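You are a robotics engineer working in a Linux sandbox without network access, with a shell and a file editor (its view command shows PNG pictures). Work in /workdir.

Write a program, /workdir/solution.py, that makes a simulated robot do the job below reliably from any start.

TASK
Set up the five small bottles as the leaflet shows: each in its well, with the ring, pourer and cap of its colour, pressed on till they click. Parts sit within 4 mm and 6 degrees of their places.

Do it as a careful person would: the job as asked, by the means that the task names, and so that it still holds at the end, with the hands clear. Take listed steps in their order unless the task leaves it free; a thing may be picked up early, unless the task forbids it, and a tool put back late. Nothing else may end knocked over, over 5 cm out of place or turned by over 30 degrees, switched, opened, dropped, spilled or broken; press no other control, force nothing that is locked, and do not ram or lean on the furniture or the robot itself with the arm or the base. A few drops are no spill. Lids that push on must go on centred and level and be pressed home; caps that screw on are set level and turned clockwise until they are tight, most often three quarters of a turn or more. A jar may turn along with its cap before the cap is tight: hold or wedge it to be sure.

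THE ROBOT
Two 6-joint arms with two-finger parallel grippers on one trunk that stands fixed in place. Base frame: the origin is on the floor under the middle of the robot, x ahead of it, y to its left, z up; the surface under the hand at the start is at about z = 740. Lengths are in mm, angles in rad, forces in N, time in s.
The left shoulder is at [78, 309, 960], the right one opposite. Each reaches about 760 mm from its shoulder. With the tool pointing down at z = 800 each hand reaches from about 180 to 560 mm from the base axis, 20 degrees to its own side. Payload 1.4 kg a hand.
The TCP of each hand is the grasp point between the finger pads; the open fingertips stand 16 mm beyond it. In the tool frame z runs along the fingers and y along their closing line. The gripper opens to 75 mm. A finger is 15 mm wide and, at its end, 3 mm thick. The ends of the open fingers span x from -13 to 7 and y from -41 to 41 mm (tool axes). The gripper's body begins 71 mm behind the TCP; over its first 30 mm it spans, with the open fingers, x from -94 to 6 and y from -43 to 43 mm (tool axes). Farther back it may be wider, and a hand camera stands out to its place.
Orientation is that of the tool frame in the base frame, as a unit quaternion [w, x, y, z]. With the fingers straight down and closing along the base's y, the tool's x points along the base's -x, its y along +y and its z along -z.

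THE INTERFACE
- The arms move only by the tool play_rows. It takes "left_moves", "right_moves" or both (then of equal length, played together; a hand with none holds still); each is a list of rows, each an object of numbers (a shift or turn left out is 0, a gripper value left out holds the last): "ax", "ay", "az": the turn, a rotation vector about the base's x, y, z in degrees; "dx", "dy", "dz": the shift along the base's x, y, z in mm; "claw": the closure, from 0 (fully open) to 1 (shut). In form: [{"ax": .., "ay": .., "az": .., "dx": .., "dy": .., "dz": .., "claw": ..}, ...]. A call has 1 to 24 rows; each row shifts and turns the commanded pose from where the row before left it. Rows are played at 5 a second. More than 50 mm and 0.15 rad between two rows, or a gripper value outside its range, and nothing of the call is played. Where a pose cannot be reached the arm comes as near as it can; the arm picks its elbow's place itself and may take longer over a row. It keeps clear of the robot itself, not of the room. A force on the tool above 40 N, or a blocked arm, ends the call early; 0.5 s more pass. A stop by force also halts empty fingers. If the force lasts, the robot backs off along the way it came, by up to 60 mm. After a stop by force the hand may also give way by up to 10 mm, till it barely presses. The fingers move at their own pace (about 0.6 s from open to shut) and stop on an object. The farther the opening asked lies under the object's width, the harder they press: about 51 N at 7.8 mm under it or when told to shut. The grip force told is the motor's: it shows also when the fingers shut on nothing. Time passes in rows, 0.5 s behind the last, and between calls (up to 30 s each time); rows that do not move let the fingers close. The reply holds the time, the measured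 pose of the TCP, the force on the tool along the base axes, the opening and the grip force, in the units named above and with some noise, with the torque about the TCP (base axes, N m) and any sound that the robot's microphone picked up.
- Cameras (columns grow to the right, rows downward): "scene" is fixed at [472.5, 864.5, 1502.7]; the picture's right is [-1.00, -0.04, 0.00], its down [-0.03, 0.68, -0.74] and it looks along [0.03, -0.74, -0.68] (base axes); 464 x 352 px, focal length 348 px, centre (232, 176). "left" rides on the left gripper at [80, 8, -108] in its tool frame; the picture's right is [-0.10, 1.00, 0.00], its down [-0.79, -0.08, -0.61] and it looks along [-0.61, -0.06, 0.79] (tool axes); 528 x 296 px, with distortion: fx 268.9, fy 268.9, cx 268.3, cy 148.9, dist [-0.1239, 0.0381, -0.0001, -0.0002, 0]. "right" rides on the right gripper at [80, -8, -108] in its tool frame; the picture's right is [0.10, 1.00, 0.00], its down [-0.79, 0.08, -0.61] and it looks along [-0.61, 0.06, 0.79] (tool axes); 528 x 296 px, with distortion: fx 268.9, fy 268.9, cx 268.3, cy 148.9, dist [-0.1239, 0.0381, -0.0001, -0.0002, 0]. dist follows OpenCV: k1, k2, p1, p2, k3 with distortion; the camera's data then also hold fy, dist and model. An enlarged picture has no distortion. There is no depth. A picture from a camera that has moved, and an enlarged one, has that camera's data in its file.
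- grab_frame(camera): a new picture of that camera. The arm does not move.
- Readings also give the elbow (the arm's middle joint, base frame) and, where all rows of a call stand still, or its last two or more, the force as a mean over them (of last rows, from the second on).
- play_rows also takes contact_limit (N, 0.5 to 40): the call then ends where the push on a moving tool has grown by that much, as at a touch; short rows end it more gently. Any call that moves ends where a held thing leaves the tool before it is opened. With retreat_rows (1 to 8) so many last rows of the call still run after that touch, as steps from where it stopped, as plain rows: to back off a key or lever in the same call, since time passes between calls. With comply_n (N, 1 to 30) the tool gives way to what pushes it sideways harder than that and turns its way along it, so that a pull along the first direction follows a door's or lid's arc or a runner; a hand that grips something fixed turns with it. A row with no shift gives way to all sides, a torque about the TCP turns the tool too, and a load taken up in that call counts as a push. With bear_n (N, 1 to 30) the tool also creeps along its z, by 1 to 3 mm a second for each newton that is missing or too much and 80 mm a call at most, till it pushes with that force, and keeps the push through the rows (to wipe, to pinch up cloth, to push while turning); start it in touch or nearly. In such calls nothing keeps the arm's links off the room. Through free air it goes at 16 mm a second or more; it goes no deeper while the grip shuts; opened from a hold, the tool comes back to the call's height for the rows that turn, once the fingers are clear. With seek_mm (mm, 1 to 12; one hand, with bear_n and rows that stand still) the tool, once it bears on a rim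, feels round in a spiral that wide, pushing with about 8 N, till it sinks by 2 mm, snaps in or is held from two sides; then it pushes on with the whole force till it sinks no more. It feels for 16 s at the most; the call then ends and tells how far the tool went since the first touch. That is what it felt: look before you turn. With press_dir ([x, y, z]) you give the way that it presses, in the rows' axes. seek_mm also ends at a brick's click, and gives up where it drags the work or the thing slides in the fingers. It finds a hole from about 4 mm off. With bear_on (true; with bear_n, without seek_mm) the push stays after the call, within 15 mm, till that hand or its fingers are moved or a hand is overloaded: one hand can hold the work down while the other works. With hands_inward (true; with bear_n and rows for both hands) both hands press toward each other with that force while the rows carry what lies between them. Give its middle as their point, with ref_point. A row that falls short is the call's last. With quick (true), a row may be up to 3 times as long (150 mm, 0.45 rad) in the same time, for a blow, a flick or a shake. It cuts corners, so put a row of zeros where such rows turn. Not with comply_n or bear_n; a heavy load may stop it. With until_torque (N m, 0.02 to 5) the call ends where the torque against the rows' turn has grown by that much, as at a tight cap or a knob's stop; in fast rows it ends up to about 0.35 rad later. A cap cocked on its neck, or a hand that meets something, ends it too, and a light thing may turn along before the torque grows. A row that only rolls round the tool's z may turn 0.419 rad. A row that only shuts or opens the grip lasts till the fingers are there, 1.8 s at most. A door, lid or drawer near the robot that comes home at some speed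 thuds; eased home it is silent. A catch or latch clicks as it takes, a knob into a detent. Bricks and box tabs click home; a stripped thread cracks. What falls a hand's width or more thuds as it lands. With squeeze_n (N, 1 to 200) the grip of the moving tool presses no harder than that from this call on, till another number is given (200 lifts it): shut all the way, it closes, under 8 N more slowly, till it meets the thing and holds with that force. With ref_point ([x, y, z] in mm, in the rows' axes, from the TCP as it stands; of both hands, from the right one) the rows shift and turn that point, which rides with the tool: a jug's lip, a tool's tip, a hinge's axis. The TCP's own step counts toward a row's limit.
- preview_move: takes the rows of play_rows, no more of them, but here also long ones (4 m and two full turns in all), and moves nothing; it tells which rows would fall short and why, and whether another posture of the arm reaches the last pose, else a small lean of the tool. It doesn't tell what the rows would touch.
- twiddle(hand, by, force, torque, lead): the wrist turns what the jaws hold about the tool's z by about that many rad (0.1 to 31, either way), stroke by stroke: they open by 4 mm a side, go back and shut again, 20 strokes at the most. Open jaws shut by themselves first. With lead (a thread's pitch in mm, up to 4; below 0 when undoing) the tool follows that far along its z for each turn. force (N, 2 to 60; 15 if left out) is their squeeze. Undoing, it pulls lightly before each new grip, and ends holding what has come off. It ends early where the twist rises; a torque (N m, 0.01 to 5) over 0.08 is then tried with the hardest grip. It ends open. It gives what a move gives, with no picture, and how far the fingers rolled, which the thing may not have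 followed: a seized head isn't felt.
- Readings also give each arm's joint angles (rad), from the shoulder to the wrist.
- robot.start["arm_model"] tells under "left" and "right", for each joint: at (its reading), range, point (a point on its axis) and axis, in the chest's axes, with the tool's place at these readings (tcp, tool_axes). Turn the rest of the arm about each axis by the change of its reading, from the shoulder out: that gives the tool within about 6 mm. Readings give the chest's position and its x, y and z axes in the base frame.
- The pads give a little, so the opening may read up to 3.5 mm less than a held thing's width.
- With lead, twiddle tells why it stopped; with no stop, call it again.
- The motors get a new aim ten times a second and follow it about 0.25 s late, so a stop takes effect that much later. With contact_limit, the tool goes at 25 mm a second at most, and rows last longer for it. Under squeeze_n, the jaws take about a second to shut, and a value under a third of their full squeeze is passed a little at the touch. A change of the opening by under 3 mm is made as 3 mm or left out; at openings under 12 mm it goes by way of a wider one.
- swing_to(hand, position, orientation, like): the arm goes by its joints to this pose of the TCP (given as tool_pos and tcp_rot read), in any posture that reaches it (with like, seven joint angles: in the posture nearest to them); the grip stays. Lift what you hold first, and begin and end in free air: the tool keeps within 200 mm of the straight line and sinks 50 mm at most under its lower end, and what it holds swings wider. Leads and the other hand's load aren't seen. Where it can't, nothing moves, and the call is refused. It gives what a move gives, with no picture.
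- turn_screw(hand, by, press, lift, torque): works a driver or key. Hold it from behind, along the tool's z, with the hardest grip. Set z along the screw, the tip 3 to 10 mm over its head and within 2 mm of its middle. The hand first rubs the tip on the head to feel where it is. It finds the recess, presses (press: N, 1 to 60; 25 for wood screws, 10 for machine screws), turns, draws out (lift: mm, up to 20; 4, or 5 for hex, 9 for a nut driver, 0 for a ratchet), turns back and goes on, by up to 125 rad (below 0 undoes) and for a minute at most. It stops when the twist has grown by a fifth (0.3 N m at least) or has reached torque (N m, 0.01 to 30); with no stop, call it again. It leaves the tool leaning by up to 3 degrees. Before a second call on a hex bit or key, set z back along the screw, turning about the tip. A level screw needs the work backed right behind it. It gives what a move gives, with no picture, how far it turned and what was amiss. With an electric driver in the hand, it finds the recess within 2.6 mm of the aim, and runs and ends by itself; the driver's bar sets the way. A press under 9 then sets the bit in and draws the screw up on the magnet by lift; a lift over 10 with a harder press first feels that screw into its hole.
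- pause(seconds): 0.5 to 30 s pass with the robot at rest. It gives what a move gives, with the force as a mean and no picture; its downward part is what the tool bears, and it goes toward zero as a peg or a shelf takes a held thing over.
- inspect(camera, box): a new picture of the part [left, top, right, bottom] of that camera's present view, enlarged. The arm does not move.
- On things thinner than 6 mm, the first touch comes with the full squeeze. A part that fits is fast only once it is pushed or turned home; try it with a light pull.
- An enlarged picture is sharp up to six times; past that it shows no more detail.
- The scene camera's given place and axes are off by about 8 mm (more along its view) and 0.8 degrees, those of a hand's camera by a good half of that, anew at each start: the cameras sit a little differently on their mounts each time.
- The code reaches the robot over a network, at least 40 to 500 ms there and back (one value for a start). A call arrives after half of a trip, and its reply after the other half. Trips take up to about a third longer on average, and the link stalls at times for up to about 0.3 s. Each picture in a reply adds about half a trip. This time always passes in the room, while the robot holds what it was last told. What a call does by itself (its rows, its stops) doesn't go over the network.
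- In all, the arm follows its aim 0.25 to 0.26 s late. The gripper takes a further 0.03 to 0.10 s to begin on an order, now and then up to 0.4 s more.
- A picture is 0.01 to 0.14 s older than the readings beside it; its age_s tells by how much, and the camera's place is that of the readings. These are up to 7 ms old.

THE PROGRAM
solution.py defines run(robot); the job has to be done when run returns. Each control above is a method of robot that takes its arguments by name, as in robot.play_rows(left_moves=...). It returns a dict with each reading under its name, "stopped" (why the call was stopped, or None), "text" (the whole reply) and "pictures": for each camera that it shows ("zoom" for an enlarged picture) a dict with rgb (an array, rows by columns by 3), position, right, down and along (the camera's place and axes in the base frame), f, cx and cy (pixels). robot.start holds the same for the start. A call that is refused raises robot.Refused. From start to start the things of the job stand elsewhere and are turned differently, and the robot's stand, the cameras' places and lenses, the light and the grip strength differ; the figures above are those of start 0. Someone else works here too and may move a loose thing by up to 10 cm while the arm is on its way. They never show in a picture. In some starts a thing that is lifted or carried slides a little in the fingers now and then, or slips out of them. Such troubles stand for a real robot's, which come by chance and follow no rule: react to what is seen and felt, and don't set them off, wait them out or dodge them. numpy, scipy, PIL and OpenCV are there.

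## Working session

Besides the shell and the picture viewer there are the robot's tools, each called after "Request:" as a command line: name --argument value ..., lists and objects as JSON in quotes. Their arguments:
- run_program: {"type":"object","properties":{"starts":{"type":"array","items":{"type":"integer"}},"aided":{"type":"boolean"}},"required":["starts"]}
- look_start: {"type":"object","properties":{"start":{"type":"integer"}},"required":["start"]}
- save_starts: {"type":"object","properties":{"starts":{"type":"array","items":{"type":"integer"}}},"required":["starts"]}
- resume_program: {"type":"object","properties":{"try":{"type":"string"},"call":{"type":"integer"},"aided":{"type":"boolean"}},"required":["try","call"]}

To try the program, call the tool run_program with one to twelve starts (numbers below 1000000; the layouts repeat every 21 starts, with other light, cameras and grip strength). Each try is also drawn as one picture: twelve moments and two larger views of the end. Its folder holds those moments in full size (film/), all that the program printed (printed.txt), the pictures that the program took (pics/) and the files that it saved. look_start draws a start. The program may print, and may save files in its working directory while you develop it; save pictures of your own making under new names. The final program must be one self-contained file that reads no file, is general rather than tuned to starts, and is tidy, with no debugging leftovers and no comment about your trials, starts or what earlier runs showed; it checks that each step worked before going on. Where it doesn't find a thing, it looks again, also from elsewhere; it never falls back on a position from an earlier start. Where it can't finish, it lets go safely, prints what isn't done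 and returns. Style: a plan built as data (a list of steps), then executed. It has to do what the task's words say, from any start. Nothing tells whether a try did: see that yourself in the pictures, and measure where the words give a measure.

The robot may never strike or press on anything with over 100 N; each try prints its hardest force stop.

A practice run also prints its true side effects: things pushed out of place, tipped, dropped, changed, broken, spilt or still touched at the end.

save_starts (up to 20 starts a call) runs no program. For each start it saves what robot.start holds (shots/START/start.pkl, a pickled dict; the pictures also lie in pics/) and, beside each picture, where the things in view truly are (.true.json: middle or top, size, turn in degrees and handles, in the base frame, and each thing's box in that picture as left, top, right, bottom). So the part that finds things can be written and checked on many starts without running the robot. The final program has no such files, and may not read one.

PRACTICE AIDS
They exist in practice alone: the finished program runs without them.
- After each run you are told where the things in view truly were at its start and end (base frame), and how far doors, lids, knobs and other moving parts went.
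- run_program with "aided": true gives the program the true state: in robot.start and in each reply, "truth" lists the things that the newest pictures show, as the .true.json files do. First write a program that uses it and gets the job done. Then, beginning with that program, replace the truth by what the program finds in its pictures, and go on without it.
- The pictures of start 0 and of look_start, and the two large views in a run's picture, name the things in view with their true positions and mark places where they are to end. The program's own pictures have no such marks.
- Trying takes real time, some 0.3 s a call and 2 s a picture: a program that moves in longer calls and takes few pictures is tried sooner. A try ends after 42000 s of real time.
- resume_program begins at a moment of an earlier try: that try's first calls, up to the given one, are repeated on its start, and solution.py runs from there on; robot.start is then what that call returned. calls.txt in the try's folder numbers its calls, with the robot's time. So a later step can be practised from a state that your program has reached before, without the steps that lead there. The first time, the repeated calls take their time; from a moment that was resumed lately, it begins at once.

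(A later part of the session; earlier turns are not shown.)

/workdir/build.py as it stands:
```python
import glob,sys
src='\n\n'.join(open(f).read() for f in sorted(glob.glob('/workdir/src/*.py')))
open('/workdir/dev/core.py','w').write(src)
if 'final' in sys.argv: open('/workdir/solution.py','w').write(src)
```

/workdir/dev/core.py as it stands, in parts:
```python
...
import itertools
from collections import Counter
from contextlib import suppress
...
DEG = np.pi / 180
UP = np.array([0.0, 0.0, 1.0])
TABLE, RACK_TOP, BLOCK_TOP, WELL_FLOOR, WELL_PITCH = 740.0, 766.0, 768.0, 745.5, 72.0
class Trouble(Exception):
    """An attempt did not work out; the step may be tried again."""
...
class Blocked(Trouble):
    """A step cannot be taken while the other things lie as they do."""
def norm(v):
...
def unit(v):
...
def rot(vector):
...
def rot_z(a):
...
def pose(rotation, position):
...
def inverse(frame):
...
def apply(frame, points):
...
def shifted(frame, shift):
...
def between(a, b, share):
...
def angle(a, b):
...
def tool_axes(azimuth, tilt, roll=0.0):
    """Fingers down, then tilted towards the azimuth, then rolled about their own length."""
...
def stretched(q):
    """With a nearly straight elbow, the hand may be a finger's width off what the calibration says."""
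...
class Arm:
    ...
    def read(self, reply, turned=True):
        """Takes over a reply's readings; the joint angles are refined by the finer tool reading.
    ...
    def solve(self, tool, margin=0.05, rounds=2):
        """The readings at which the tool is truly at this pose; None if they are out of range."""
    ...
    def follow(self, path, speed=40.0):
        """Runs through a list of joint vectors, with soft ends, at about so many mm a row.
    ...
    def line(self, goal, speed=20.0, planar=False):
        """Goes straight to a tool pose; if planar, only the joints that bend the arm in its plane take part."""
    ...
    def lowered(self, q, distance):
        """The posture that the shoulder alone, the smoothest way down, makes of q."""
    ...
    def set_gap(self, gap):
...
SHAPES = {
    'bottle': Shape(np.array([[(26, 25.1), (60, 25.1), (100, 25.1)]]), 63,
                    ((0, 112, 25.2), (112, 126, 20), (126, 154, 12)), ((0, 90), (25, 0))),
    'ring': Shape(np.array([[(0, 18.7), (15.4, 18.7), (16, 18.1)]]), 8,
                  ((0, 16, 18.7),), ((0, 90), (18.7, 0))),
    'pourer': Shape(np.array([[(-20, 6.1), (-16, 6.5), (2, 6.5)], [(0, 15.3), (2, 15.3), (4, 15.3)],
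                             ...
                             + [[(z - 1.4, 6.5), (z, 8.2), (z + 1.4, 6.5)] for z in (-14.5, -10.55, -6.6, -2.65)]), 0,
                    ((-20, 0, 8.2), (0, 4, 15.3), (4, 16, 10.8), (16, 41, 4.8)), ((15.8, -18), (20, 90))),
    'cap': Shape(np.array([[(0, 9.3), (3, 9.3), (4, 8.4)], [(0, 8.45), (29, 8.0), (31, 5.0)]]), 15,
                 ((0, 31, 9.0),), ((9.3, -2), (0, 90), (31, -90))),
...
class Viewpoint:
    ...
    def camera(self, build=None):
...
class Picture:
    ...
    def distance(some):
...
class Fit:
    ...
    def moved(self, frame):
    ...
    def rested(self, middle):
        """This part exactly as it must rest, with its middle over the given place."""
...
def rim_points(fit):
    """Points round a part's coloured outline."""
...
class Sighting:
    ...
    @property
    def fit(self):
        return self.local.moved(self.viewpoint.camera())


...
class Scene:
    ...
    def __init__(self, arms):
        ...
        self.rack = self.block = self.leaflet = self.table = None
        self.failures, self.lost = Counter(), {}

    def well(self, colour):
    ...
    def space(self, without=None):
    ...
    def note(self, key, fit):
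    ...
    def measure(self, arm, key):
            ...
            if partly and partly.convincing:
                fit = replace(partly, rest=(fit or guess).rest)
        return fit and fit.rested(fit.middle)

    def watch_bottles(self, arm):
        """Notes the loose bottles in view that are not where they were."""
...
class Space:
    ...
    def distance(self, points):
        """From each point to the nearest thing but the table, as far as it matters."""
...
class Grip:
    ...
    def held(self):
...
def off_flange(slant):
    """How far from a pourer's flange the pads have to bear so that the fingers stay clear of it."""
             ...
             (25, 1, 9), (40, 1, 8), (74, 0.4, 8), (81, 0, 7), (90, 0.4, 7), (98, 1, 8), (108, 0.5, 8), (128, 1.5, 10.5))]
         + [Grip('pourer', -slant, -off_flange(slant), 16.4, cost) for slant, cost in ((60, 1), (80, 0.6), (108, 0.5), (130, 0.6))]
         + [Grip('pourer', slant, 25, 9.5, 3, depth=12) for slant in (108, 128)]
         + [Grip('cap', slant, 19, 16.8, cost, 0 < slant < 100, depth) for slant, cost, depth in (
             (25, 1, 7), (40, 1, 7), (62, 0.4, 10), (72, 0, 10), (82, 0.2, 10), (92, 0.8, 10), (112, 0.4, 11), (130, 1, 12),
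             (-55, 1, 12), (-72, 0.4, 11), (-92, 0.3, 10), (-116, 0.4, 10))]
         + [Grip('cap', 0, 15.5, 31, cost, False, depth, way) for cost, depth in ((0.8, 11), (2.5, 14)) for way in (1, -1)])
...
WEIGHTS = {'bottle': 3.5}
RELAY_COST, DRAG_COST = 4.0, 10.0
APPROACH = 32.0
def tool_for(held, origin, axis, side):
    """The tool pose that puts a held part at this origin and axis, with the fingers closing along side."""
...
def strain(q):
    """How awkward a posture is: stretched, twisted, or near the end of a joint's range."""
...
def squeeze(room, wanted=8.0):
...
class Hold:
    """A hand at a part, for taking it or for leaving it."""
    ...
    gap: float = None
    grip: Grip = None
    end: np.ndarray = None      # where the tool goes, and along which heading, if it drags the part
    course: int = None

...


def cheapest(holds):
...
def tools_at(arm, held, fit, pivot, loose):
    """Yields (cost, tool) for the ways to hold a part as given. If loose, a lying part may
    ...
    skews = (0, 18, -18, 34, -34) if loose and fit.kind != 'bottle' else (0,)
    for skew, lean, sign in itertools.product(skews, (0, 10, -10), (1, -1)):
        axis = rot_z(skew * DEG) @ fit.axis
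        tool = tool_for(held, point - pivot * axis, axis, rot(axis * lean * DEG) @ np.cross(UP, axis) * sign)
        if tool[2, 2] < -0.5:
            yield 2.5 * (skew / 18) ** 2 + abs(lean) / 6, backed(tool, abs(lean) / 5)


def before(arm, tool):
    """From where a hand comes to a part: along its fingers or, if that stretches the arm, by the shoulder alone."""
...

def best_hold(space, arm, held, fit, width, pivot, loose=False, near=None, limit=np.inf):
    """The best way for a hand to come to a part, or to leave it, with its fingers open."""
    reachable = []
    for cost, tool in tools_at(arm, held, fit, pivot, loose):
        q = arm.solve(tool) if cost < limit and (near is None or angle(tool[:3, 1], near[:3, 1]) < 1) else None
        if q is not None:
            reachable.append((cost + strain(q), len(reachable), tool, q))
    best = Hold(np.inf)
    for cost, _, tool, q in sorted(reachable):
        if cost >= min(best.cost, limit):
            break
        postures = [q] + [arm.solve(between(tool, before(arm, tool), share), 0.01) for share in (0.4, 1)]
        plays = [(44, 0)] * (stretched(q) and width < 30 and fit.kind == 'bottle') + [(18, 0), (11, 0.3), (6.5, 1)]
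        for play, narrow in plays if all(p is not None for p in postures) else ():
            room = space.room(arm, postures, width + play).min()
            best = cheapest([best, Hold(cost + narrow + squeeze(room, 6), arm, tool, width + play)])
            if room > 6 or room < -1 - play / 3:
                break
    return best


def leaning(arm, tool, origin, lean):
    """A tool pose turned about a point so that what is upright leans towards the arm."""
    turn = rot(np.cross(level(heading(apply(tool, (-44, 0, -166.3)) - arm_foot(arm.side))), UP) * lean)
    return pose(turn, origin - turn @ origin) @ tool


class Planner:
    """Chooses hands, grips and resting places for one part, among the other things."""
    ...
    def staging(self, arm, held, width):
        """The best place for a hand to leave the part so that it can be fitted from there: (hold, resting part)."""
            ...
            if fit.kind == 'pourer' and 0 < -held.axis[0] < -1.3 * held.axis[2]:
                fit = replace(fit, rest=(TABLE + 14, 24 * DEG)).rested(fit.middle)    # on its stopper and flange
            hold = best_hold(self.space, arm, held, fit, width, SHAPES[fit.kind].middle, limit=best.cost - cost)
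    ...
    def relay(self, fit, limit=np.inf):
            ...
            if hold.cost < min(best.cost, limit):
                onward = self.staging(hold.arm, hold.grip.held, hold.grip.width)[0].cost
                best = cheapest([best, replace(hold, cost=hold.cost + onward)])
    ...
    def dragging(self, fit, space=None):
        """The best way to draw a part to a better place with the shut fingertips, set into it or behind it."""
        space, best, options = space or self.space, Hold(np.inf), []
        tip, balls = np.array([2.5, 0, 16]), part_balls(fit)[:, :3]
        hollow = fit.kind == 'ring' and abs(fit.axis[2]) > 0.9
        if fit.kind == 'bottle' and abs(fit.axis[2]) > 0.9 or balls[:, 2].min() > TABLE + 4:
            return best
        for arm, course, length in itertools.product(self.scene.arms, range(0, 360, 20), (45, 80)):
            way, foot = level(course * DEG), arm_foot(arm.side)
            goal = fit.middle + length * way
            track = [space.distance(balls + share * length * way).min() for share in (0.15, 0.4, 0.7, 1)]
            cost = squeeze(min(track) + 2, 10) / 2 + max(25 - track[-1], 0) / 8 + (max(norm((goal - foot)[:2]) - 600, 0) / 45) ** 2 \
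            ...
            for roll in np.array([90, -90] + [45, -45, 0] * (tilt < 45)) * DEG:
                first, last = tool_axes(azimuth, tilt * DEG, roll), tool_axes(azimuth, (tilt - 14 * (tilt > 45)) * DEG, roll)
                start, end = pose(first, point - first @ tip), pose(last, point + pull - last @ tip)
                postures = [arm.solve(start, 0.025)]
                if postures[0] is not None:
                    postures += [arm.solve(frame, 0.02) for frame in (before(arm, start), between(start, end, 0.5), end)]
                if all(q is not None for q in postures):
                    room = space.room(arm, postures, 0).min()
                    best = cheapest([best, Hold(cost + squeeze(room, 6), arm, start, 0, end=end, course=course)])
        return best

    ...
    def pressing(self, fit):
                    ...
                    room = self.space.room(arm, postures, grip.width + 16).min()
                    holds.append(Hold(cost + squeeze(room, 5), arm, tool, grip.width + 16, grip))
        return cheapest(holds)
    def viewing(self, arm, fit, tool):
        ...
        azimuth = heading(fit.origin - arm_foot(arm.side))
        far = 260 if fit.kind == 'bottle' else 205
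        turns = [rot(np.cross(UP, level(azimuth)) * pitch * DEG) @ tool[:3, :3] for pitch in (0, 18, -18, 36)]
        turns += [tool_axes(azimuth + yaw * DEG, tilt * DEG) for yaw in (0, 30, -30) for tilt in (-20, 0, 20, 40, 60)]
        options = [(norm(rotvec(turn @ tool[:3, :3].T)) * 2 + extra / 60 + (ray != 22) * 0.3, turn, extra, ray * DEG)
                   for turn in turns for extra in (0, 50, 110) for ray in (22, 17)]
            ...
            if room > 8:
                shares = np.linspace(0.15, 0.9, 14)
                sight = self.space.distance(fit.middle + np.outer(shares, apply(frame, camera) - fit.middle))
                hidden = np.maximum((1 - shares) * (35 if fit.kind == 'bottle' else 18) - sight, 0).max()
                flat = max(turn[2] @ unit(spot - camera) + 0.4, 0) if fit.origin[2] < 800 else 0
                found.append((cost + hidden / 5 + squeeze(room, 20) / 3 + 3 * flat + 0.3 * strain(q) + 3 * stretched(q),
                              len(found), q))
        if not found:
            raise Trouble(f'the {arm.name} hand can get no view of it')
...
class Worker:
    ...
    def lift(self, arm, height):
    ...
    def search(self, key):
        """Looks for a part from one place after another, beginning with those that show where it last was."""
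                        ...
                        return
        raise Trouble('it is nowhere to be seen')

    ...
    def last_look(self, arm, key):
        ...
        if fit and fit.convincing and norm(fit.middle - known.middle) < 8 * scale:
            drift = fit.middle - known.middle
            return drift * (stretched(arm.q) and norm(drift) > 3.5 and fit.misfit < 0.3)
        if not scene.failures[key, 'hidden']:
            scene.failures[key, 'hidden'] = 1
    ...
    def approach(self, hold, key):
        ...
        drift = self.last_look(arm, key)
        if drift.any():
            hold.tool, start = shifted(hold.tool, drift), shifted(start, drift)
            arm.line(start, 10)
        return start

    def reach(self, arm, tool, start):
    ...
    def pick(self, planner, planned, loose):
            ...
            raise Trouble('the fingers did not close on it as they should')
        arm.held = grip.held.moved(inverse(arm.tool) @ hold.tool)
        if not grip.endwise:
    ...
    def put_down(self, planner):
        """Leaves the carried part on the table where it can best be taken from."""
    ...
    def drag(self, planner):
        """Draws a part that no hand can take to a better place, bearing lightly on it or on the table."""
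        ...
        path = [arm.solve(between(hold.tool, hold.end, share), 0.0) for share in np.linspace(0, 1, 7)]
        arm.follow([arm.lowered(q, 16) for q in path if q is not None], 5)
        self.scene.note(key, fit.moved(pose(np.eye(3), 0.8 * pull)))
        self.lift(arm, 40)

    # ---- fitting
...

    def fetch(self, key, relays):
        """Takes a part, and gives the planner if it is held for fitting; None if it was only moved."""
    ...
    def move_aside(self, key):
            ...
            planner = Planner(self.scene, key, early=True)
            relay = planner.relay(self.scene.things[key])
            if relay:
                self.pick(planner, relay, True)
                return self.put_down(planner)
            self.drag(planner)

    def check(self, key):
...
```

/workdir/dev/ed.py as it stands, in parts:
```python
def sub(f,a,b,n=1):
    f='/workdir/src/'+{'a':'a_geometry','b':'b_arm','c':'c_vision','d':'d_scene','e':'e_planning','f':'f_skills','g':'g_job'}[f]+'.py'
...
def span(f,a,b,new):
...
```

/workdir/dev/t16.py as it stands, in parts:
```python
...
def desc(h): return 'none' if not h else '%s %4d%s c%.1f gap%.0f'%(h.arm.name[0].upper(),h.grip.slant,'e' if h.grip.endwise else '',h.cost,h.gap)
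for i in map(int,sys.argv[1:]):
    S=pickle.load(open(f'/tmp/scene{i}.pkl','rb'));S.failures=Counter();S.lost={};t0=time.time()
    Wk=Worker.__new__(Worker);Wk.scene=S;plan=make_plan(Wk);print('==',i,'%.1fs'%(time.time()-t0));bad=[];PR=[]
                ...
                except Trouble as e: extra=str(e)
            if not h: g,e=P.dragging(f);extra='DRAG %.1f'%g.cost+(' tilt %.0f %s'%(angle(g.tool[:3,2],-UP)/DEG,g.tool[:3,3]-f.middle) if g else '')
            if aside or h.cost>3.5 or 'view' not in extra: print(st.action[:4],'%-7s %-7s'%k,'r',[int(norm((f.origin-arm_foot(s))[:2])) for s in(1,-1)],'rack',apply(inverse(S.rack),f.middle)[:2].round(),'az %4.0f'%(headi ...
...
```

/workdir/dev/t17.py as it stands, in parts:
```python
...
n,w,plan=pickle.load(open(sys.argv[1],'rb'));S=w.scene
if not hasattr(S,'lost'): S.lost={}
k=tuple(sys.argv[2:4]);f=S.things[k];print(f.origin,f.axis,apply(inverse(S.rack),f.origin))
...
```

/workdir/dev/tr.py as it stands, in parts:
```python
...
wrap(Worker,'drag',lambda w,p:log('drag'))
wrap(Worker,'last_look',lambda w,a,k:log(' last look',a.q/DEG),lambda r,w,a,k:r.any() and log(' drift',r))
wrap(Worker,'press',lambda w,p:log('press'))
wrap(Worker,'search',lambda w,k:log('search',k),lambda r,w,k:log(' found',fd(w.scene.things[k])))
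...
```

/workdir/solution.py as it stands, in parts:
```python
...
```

```bash
cd /workdir/dev; cat > /tmp/e3.py <<'E'
import sys;sys.path.insert(0,'/workdir/dev')
from ed import *
sub('c',"((15.8, -18), (20, 90))),","\n                    ((15.8, -18), (13.9, 25), (20, 90))),")
sub('c',"(16, 41, 4.8)), \n","(16, 41, 4.8)),\n")
# grips
sub('e',"""         + [Grip('pourer', -slant, -off_flange(slant), 16.4, cost) for slant, cost in ((60, 1), (80, 0.6), (108, 0.5), (130, 0.6))]
""","""         + [Grip('pourer', slant, -1.5 - off_flange(slant), 16.4, cost, depth=8) for slant, cost in (
             (-60, 1), (-80, 0.6), (-108, 0.5), (-130, 0.6), (135, 2), (152, 2.5))]
""")
sub('e',"""(112, 0.4, 11), (130, 1, 12),
             (-55, 1, 12),""","""(112, 0.4, 11), (130, 1, 12),
             (137, 2, 13), (-45, 2, 13), (-55, 1, 12),""")
sub('e',"RELAY_COST, DRAG_COST = 4.0, 10.0","RELAY_COST, DRAG_COST = 4.0, 18.0\nDODGES = {'ring': 2.5, 'cap': 4.5}      # how far off its middle a part may be taken to keep clear of something")
sub('e',"""    grip: Grip = None
    end:""","""    held: Fit = None            # the part in the tool's frame
    grip: Grip = None
    end:""")
sub('e',"""    for skew, lean, sign in itertools.product(skews, (0, 10, -10), (1, -1)):
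        axis = rot_z(skew * DEG) @ fit.axis
        tool = tool_for(held, point - pivot * axis, axis, rot(axis * lean * DEG) @ np.cross(UP, axis) * sign)
        if tool[2, 2] < -0.5:
""","""    depth = (held.origin + pivot * held.axis)[2]
    for skew, lean, sign in itertools.product(skews, (0, 10, -10) + (20, -20, 30, -30) * loose, (1, -1)):
        axis = rot_z(skew * DEG) @ fit.axis
        tool = tool_for(held, point - pivot * axis, axis, rot(axis * lean * DEG) @ np.cross(UP, axis) * sign)
        if tool[2, 2] < -0.5 and depth + abs(lean) / 5 < 14.5:
""")
span('e','def best_hold(','def leaning(','''def best_hold(space, arm, held, fit, width, pivot, loose=False, near=None, limit=np.inf):
    """The best way for a hand to come to a part, or to leave it, with its fingers open."""
    best, dodge = Hold(np.inf), DODGES.get(fit.kind, 0) * loose
    options = [(cost + 0.8 * bool(shift), shift, tool) for cost, tool in tools_at(arm, held, fit, pivot, loose)
               for shift in sorted({0, dodge, -dodge}) if near is None or angle(tool[:3, 1], near[:3, 1]) < 1]
    for cost, shift, tool in sorted(options, key=lambda option: option[0]):
        if cost >= min(best.cost, limit):
            break
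        tool = shifted(tool, shift * unit(np.cross(tool[:3, 1], UP)))
        q = arm.solve(tool)
        if q is None or cost + strain(q) >= min(best.cost, limit):
            continue
        postures = [q] + [arm.solve(between(tool, before(arm, tool), share), 0.01) for share in (0.4, 1)]
        sitting = replace(held, origin=apply(inverse(tool), fit.origin + pivot * fit.axis) - pivot * held.axis)
        plays = [(44, 0)] * (stretched(q) and width < 30 and fit.kind == 'bottle') + [(18, 0), (11, 0.3), (6.5, 1)]
        for play, narrow in plays if all(p is not None for p in postures) else ():
            room = space.room(arm, postures, width + play).min()
            best = cheapest([best, Hold(cost + strain(q) + narrow + squeeze(room, 6), arm, tool, width + play, sitting)])
            if room > 6 or room < -1 - play / 3:
                break
    return best


''')
sub('e',"fit = replace(fit, rest=(TABLE + 14, 24 * DEG)).rested(fit.middle)    # on its stopper and flange",
"""lift, rise = SHAPES['pourer'].rests[1]
                fit = replace(fit, rest=(TABLE + lift, rise * DEG)).rested(fit.middle)""")
sub('e',"onward = self.staging(hold.arm, hold.grip.held, hold.grip.width)","onward = self.staging(hold.arm, hold.grip.held, hold.grip.width)")
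sub('e',"Hold(cost + squeeze(room, 5), arm, tool, grip.width + 16, grip))","Hold(cost + squeeze(room, 5), arm, tool, grip.width + 16, grip.held, grip))")
sub('f',"arm.held = grip.held.moved(inverse(arm.tool) @ hold.tool)","arm.held = hold.held.moved(inverse(arm.tool) @ hold.tool)")
# drag
sub('e',"""                first, last = tool_axes(azimuth, tilt * DEG, roll), tool_axes(azimuth, (tilt - 14 * (tilt > 45)) * DEG, roll)
                start, end = pose(first, point - first @ tip), pose(last, point + pull - last @ tip)
                postures = [arm.solve(start, 0.025)]
                if postures[0] is not None:
                    postures += [arm.solve(frame, 0.02) for frame in (before(arm, start), between(start, end, 0.5), end)]
                if all(q is not None for q in postures):
                    room = space.room(arm, postures, 0).min()
                    best = cheapest([best, Hold(cost + squeeze(room, 6), arm, start, 0, end=end, course=course)])
""","""                turn = tool_axes(azimuth, tilt * DEG, roll)
                start = pose(turn, point - turn @ tip)
                for steeper in () if arm.solve(start, 0.025) is None else (36, 26, 14, 0):
                    turn = tool_axes(azimuth, max(tilt - steeper, 0) * DEG, roll)
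                    end = pose(turn, point + pull - turn @ tip)
                    postures = [arm.solve(frame, 0.02) for frame in (start, before(arm, start), between(start, end, 0.5), end)]
                    if all(q is not None for q in postures):
                        extra = squeeze(space.room(arm, postures, gap).min(), 6) + max(tilt - steeper, 0) / 15
                        best = cheapest([best, Hold(cost + extra, arm, start, gap, end=end, course=course)])
""")
sub('e',"""        hollow = fit.kind == 'ring' and abs(fit.axis[2]) > 0.9
""","""        hollow = fit.kind == 'ring' and abs(fit.axis[2]) > 0.9
        gap = 8.0 * hollow      # Shutting the fingers afterwards frees them, should they wedge.
""")
sub('e',"range(0, 360, 20), (45, 80))","range(0, 360, 20), (45, 80, 120))")
sub('e',"with the shut fingertips, set into it or behind it","with the fingertips, set into it or behind it")
sub('e',"for share in (0.15, 0.4, 0.7, 1)]","for share in (0.15, 0.3, 0.5, 0.75, 1)]")
sub('f',"""        arm.follow([arm.lowered(q, 16) for q in path if q is not None], 5)
        self.scene.note(key, fit.moved(pose(np.eye(3), 0.8 * pull)))
        self.lift(arm, 40)
""","""        arm.follow([arm.lowered(q, 16 if stretched(q) else 9) for q in path if q is not None], 5)
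        self.scene.note(key, fit.moved(pose(np.eye(3), 0.9 * pull)))
        arm.line(shifted(arm.tool, 2 * UP), 5)
        arm.set_gap(0)
        arm.line(before(arm, arm.tool), 10)
        self.lift(arm, 20)
""")
# viewing
sub('e',"""                shares = np.linspace(0.15, 0.9, 14)
                sight = self.space.distance(fit.middle + np.outer(shares, apply(frame, camera) - fit.middle))
                hidden = np.maximum((1 - shares) * (35 if fit.kind == 'bottle' else 18) - sight, 0).max()
                flat = max(turn[2] @ unit(spot - camera) + 0.4, 0) if fit.origin[2] < 800 else 0
                found.append((cost + hidden / 5 + squeeze(room, 20) / 3 + 3 * flat + 0.3 * strain(q) + 3 * stretched(q),
                              len(found), q))
""","""                eye = apply(frame, camera)
                sight = self.space.distance((rim + shares[:, None, None] * (eye - rim)).reshape(-1, 3)).reshape(len(shares), -1)
                hidden = np.mean(np.any(sight < 12 * shares[:, None], axis=0))
                flat = max(turn[2] @ unit(spot - camera) + 0.4, 0) if fit.origin[2] < 800 else 0
                again = sum(angle(eye - fit.middle, missed) < 0.35 for missed in self.scene.missed[self.key])
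                cost += 7 * hidden + 2 * again + 3 * flat + squeeze(room, 20) / 3 + 0.3 * strain(q) + 3 * stretched(q)
                found.append((cost, len(found), q))
""")
sub('e',"""        far = 260 if fit.kind == 'bottle' else 205
""","""        far = 260 if fit.kind == 'bottle' else 205
        rim = fit.origin + np.array([0, 0, 2]) + (rim_points(fit)[::3] - fit.origin)
        shares = np.r_[0.03, 0.06, np.linspace(0.1, 0.9, 13)]
""")
sub('e',"rim = fit.origin + np.array([0, 0, 2]) + (rim_points(fit)[::3] - fit.origin)\n        shares = np.r_","rim, shares = rim_points(fit)[::5], np.r_")
sub('d',"self.failures, self.lost = Counter(), {}","self.failures, self.lost = Counter(), {}\n        self.missed = defaultdict(list)     # the directions from which a part was looked for in vain")
sub('a',"from collections import Counter","from collections import Counter, defaultdict")
sub('d',"""                fit = replace(partly, rest=(fit or guess).rest)
""","""                fit = replace(partly, rest=(fit or guess).rest)
        if fit is None:
            self.missed[key].append(picture.camera[:3, 3] - guess.middle)
""")
sub('f',"raise Trouble('it is nowhere to be seen')","raise Blocked('it is nowhere to be seen')")
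# last look
sub('f',"""        Gives how far a stretched arm has to aim beside it.\"\"\"""","""        Gives how far the hand has to aim beside it: along the closing line or, if stretched, in any direction.\"\"\"""")
sub('f',"""            drift = fit.middle - known.middle
            return drift * (stretched(arm.q) and norm(drift) > 3.5 and fit.misfit < 0.3)
""","""            drift, across = (fit.middle - known.middle) * (fit.misfit < 0.3), arm.tool[:3, 1]
            return drift if stretched(arm.q) and norm(drift) > 3.5 else across * (across @ drift)
""")
sub('f',"""        if drift.any():
            hold.tool, start = shifted(hold.tool, drift), shifted(start, drift)
            arm.line(start, 10)
""","""        hold.tool, start = shifted(hold.tool, drift), shifted(start, drift)
        if norm(drift) > 3.5:
            arm.line(start, 10)
""")
span('f','    def fetch(self','    def fit(self','''    def shift(self, planner, relay):
        """Brings a part to a better place: with the given grasp or, if that is much worse, by dragging it."""
        if relay.cost > DRAG_COST and (not relay or relay.cost > DRAG_COST + planner.dragging(self.scene.things[planner.key]).cost):
            self.drag(planner)
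            return False
        self.pick(planner, relay, True)
        self.put_down(planner)
        return True

    def fetch(self, key, relays):
        """Takes a part, and gives the planner if it is held for fitting; None if it was only moved."""
        scene = self.scene
        if key not in scene.things:
            self.search(key)
        planner, fit = Planner(scene, key), scene.things[key]
        direct, price = planner.direct(fit), RELAY_COST * (1 + relays)
        relay = planner.relay(fit, direct.cost - price) if direct.cost > price else Hold(np.inf)
        if direct.cost < min(relay.cost, DRAG_COST) + price:
            self.pick(planner, direct, False)
            return planner
        self.shift(planner, min(relay, replace(relay, cost=np.inf), key=lambda hold: hold.cost))

''')
sub('f',"self.shift(planner, min(relay, replace(relay, cost=np.inf), key=lambda hold: hold.cost))","self.shift(planner, relay)")
sub('f',"""            relay = planner.relay(self.scene.things[key])
            if relay:
                self.pick(planner, relay, True)
                return self.put_down(planner)
            self.drag(planner)
""","""            if self.shift(planner, planner.relay(self.scene.things[key])):
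                return
""")
E
python3 /tmp/e3.py; cd ..; python3 build.py; cd dev
python3 - <<'E'
s=open('t17.py').read().replace("if not hasattr(S,'lost'): S.lost={}","S.missed=defaultdict(list)");open('t17.py','w').write(s)
s=open('t16.py').read().replace("S.lost={};","S.lost={};S.missed=defaultdict(list);").replace("g,e=P.dragging(f)","g=P.dragging(f)")
s=s.replace("S=pickle.load(open(f'/tmp/scene{i}.pkl','rb'));","S=pickle.load(open(i,'rb'))[1].scene;").replace("map(int,sys.argv[1:])","sys.argv[1:]");open('t16.py','w').write(s)
E
python3 t16.py $(for s in 32 37 39 42 38; do ls ../runs/051_start$s/ck_*.pkl | head -1; done)
```

```text
== ../runs/051_start32/ck_0157.pkl 16.3s
move cap     orange  r [550, 878] rack [-206.   23.] az  -38 | direct none | relay L    0e c4.1 gap49 view 42 1.8+0.1s
fit pourer  purple  r [668, 594] rack [241. 136.] az  133 | direct R   90 c4.0 gap40 | relay - view 53 0.1+0.0s
press ['L   24 c0.8', 'L   24 c0.7', 'L   22 c0.7', 'L   22 c0.7', 'L   24 c0.7']
== ../runs/051_start37/ck_0155.pkl 16.5s
fit pourer  purple  r [502, 361] rack [319. -99.] az   84 | direct none | relay L  -80 c5.6 gap23 view 12 1.3+0.1s
fit cap     green   r [666, 962] rack [-256.   96.] az -174 | direct none | relay L  -55 c7.6 gap35 view 21 0.6+0.0s
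press ['L   28 c0.8', 'L   26 c0.7', 'L   26 c0.7', 'L   26 c0.7', 'L   26 c0.7']
== ../runs/051_start39/ck_0162.pkl 37.7s
move cap     purple  r [580, 731] rack [-158.   58.] az -133 | direct none | relay L    0e c4.6 gap42 view 13 1.2+0.0s
press ['L   26 c0.7', 'L   28 c0.7', 'L   30 c0.9', 'R   28 c0.7', 'R   28 c0.7']
== ../runs/051_start42/ck_0153.pkl 16.7s
fit ring    orange  r [679, 884] rack [-216.   94.] az -170 | direct none | relay L   48 c4.4 gap55 view 42 0.6+0.0s
fit ring    red     r [745, 1014] rack [-354.  120.] az   47 | direct none | relay none DRAG 4.7 tilt 63 [-14.46   0.69   7.26] 0.2+0.3s
fit pourer  orange  r [493, 276] rack [ 294. -239.] az  132 | direct R   98 c4.6 gap40 | relay R  128 c2.7 gap40 view 16 1.3+0.0s
fit cap     orange  r [670, 915] rack [-284.   73.] az   65 | direct none | relay L    0e c3.9 gap49 view 34 0.9+0.0s
press ['L   38 c2.7', 'L   36 c2.4', 'L   36 c2.6', 'L   40 c3.3', 'R   32 c1.2']
== ../runs/051_start38/ck_0156.pkl 16.3s
fit cap     purple  r [583, 793] rack [-206.   33.] az -175 | direct none | relay L    0e c5.8 gap42 view 43 1.2+0.0s
press ['L   28 c1.2', 'L   28 c1.3', 'L   30 c2.0', 'R   30 c1.7', 'R   22 c0.7']
```

```bash
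cd /workdir; cat solution.py; grep -n "DODGES\|def shift\|missed" src/*.py | cut -c1-140; cd dev; python3 - <<'E'
s=open('tr.py').read()
if 'give_up' not in s:
    s=s.replace("wrap(Worker,'press',","""wrap(Arm,'give_up',lambda a,why:log('   give up',why,'q',a.q/DEG,'tool',a.tool[:3,3],'gap',a.gap))
wrap(Arm,'settle',lambda a,g,t:norm(g[:3,3]-a.tool[:3,3])>5 and log('   settle from',g[:3,3]-a.tool[:3,3]))
wrap(Arm,'set_gap',None,lambda r,a,g:g==0 and log('   shut',a.gap))
wrap(Worker,'press',""",1)
    s=s.replace("r.any() and log(' drift',r)","norm(r)>1.5 and log(' drift',r)")
    open('tr.py','w').write(s)
E
cd ..; python3 build.py
```

```text
import sys;sys.path.insert(0,'/workdir/dev')
import tr
run=tr.run
src/a_geometry.py:82:def shifted(frame, shift):
src/d_scene.py:158:        self.missed = defaultdict(list)     # the directions from which a part was looked for in vain
src/d_scene.py:281:            self.missed[key].append(picture.camera[:3, 3] - guess.middle)
src/e_planning.py:164:DODGES = {'ring': 2.5, 'cap': 4.5}      # how far off its middle a part may be taken to keep clear of something
src/e_planning.py:235:    best, dodge = Hold(np.inf), DODGES.get(fit.kind, 0) * loose
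src/e_planning.py:468:                again = sum(angle(eye - fit.middle, missed) < 0.35 for missed in self.scene.missed[self.key])
src/f_skills.py:347:    def shift(self, planner, relay):
```

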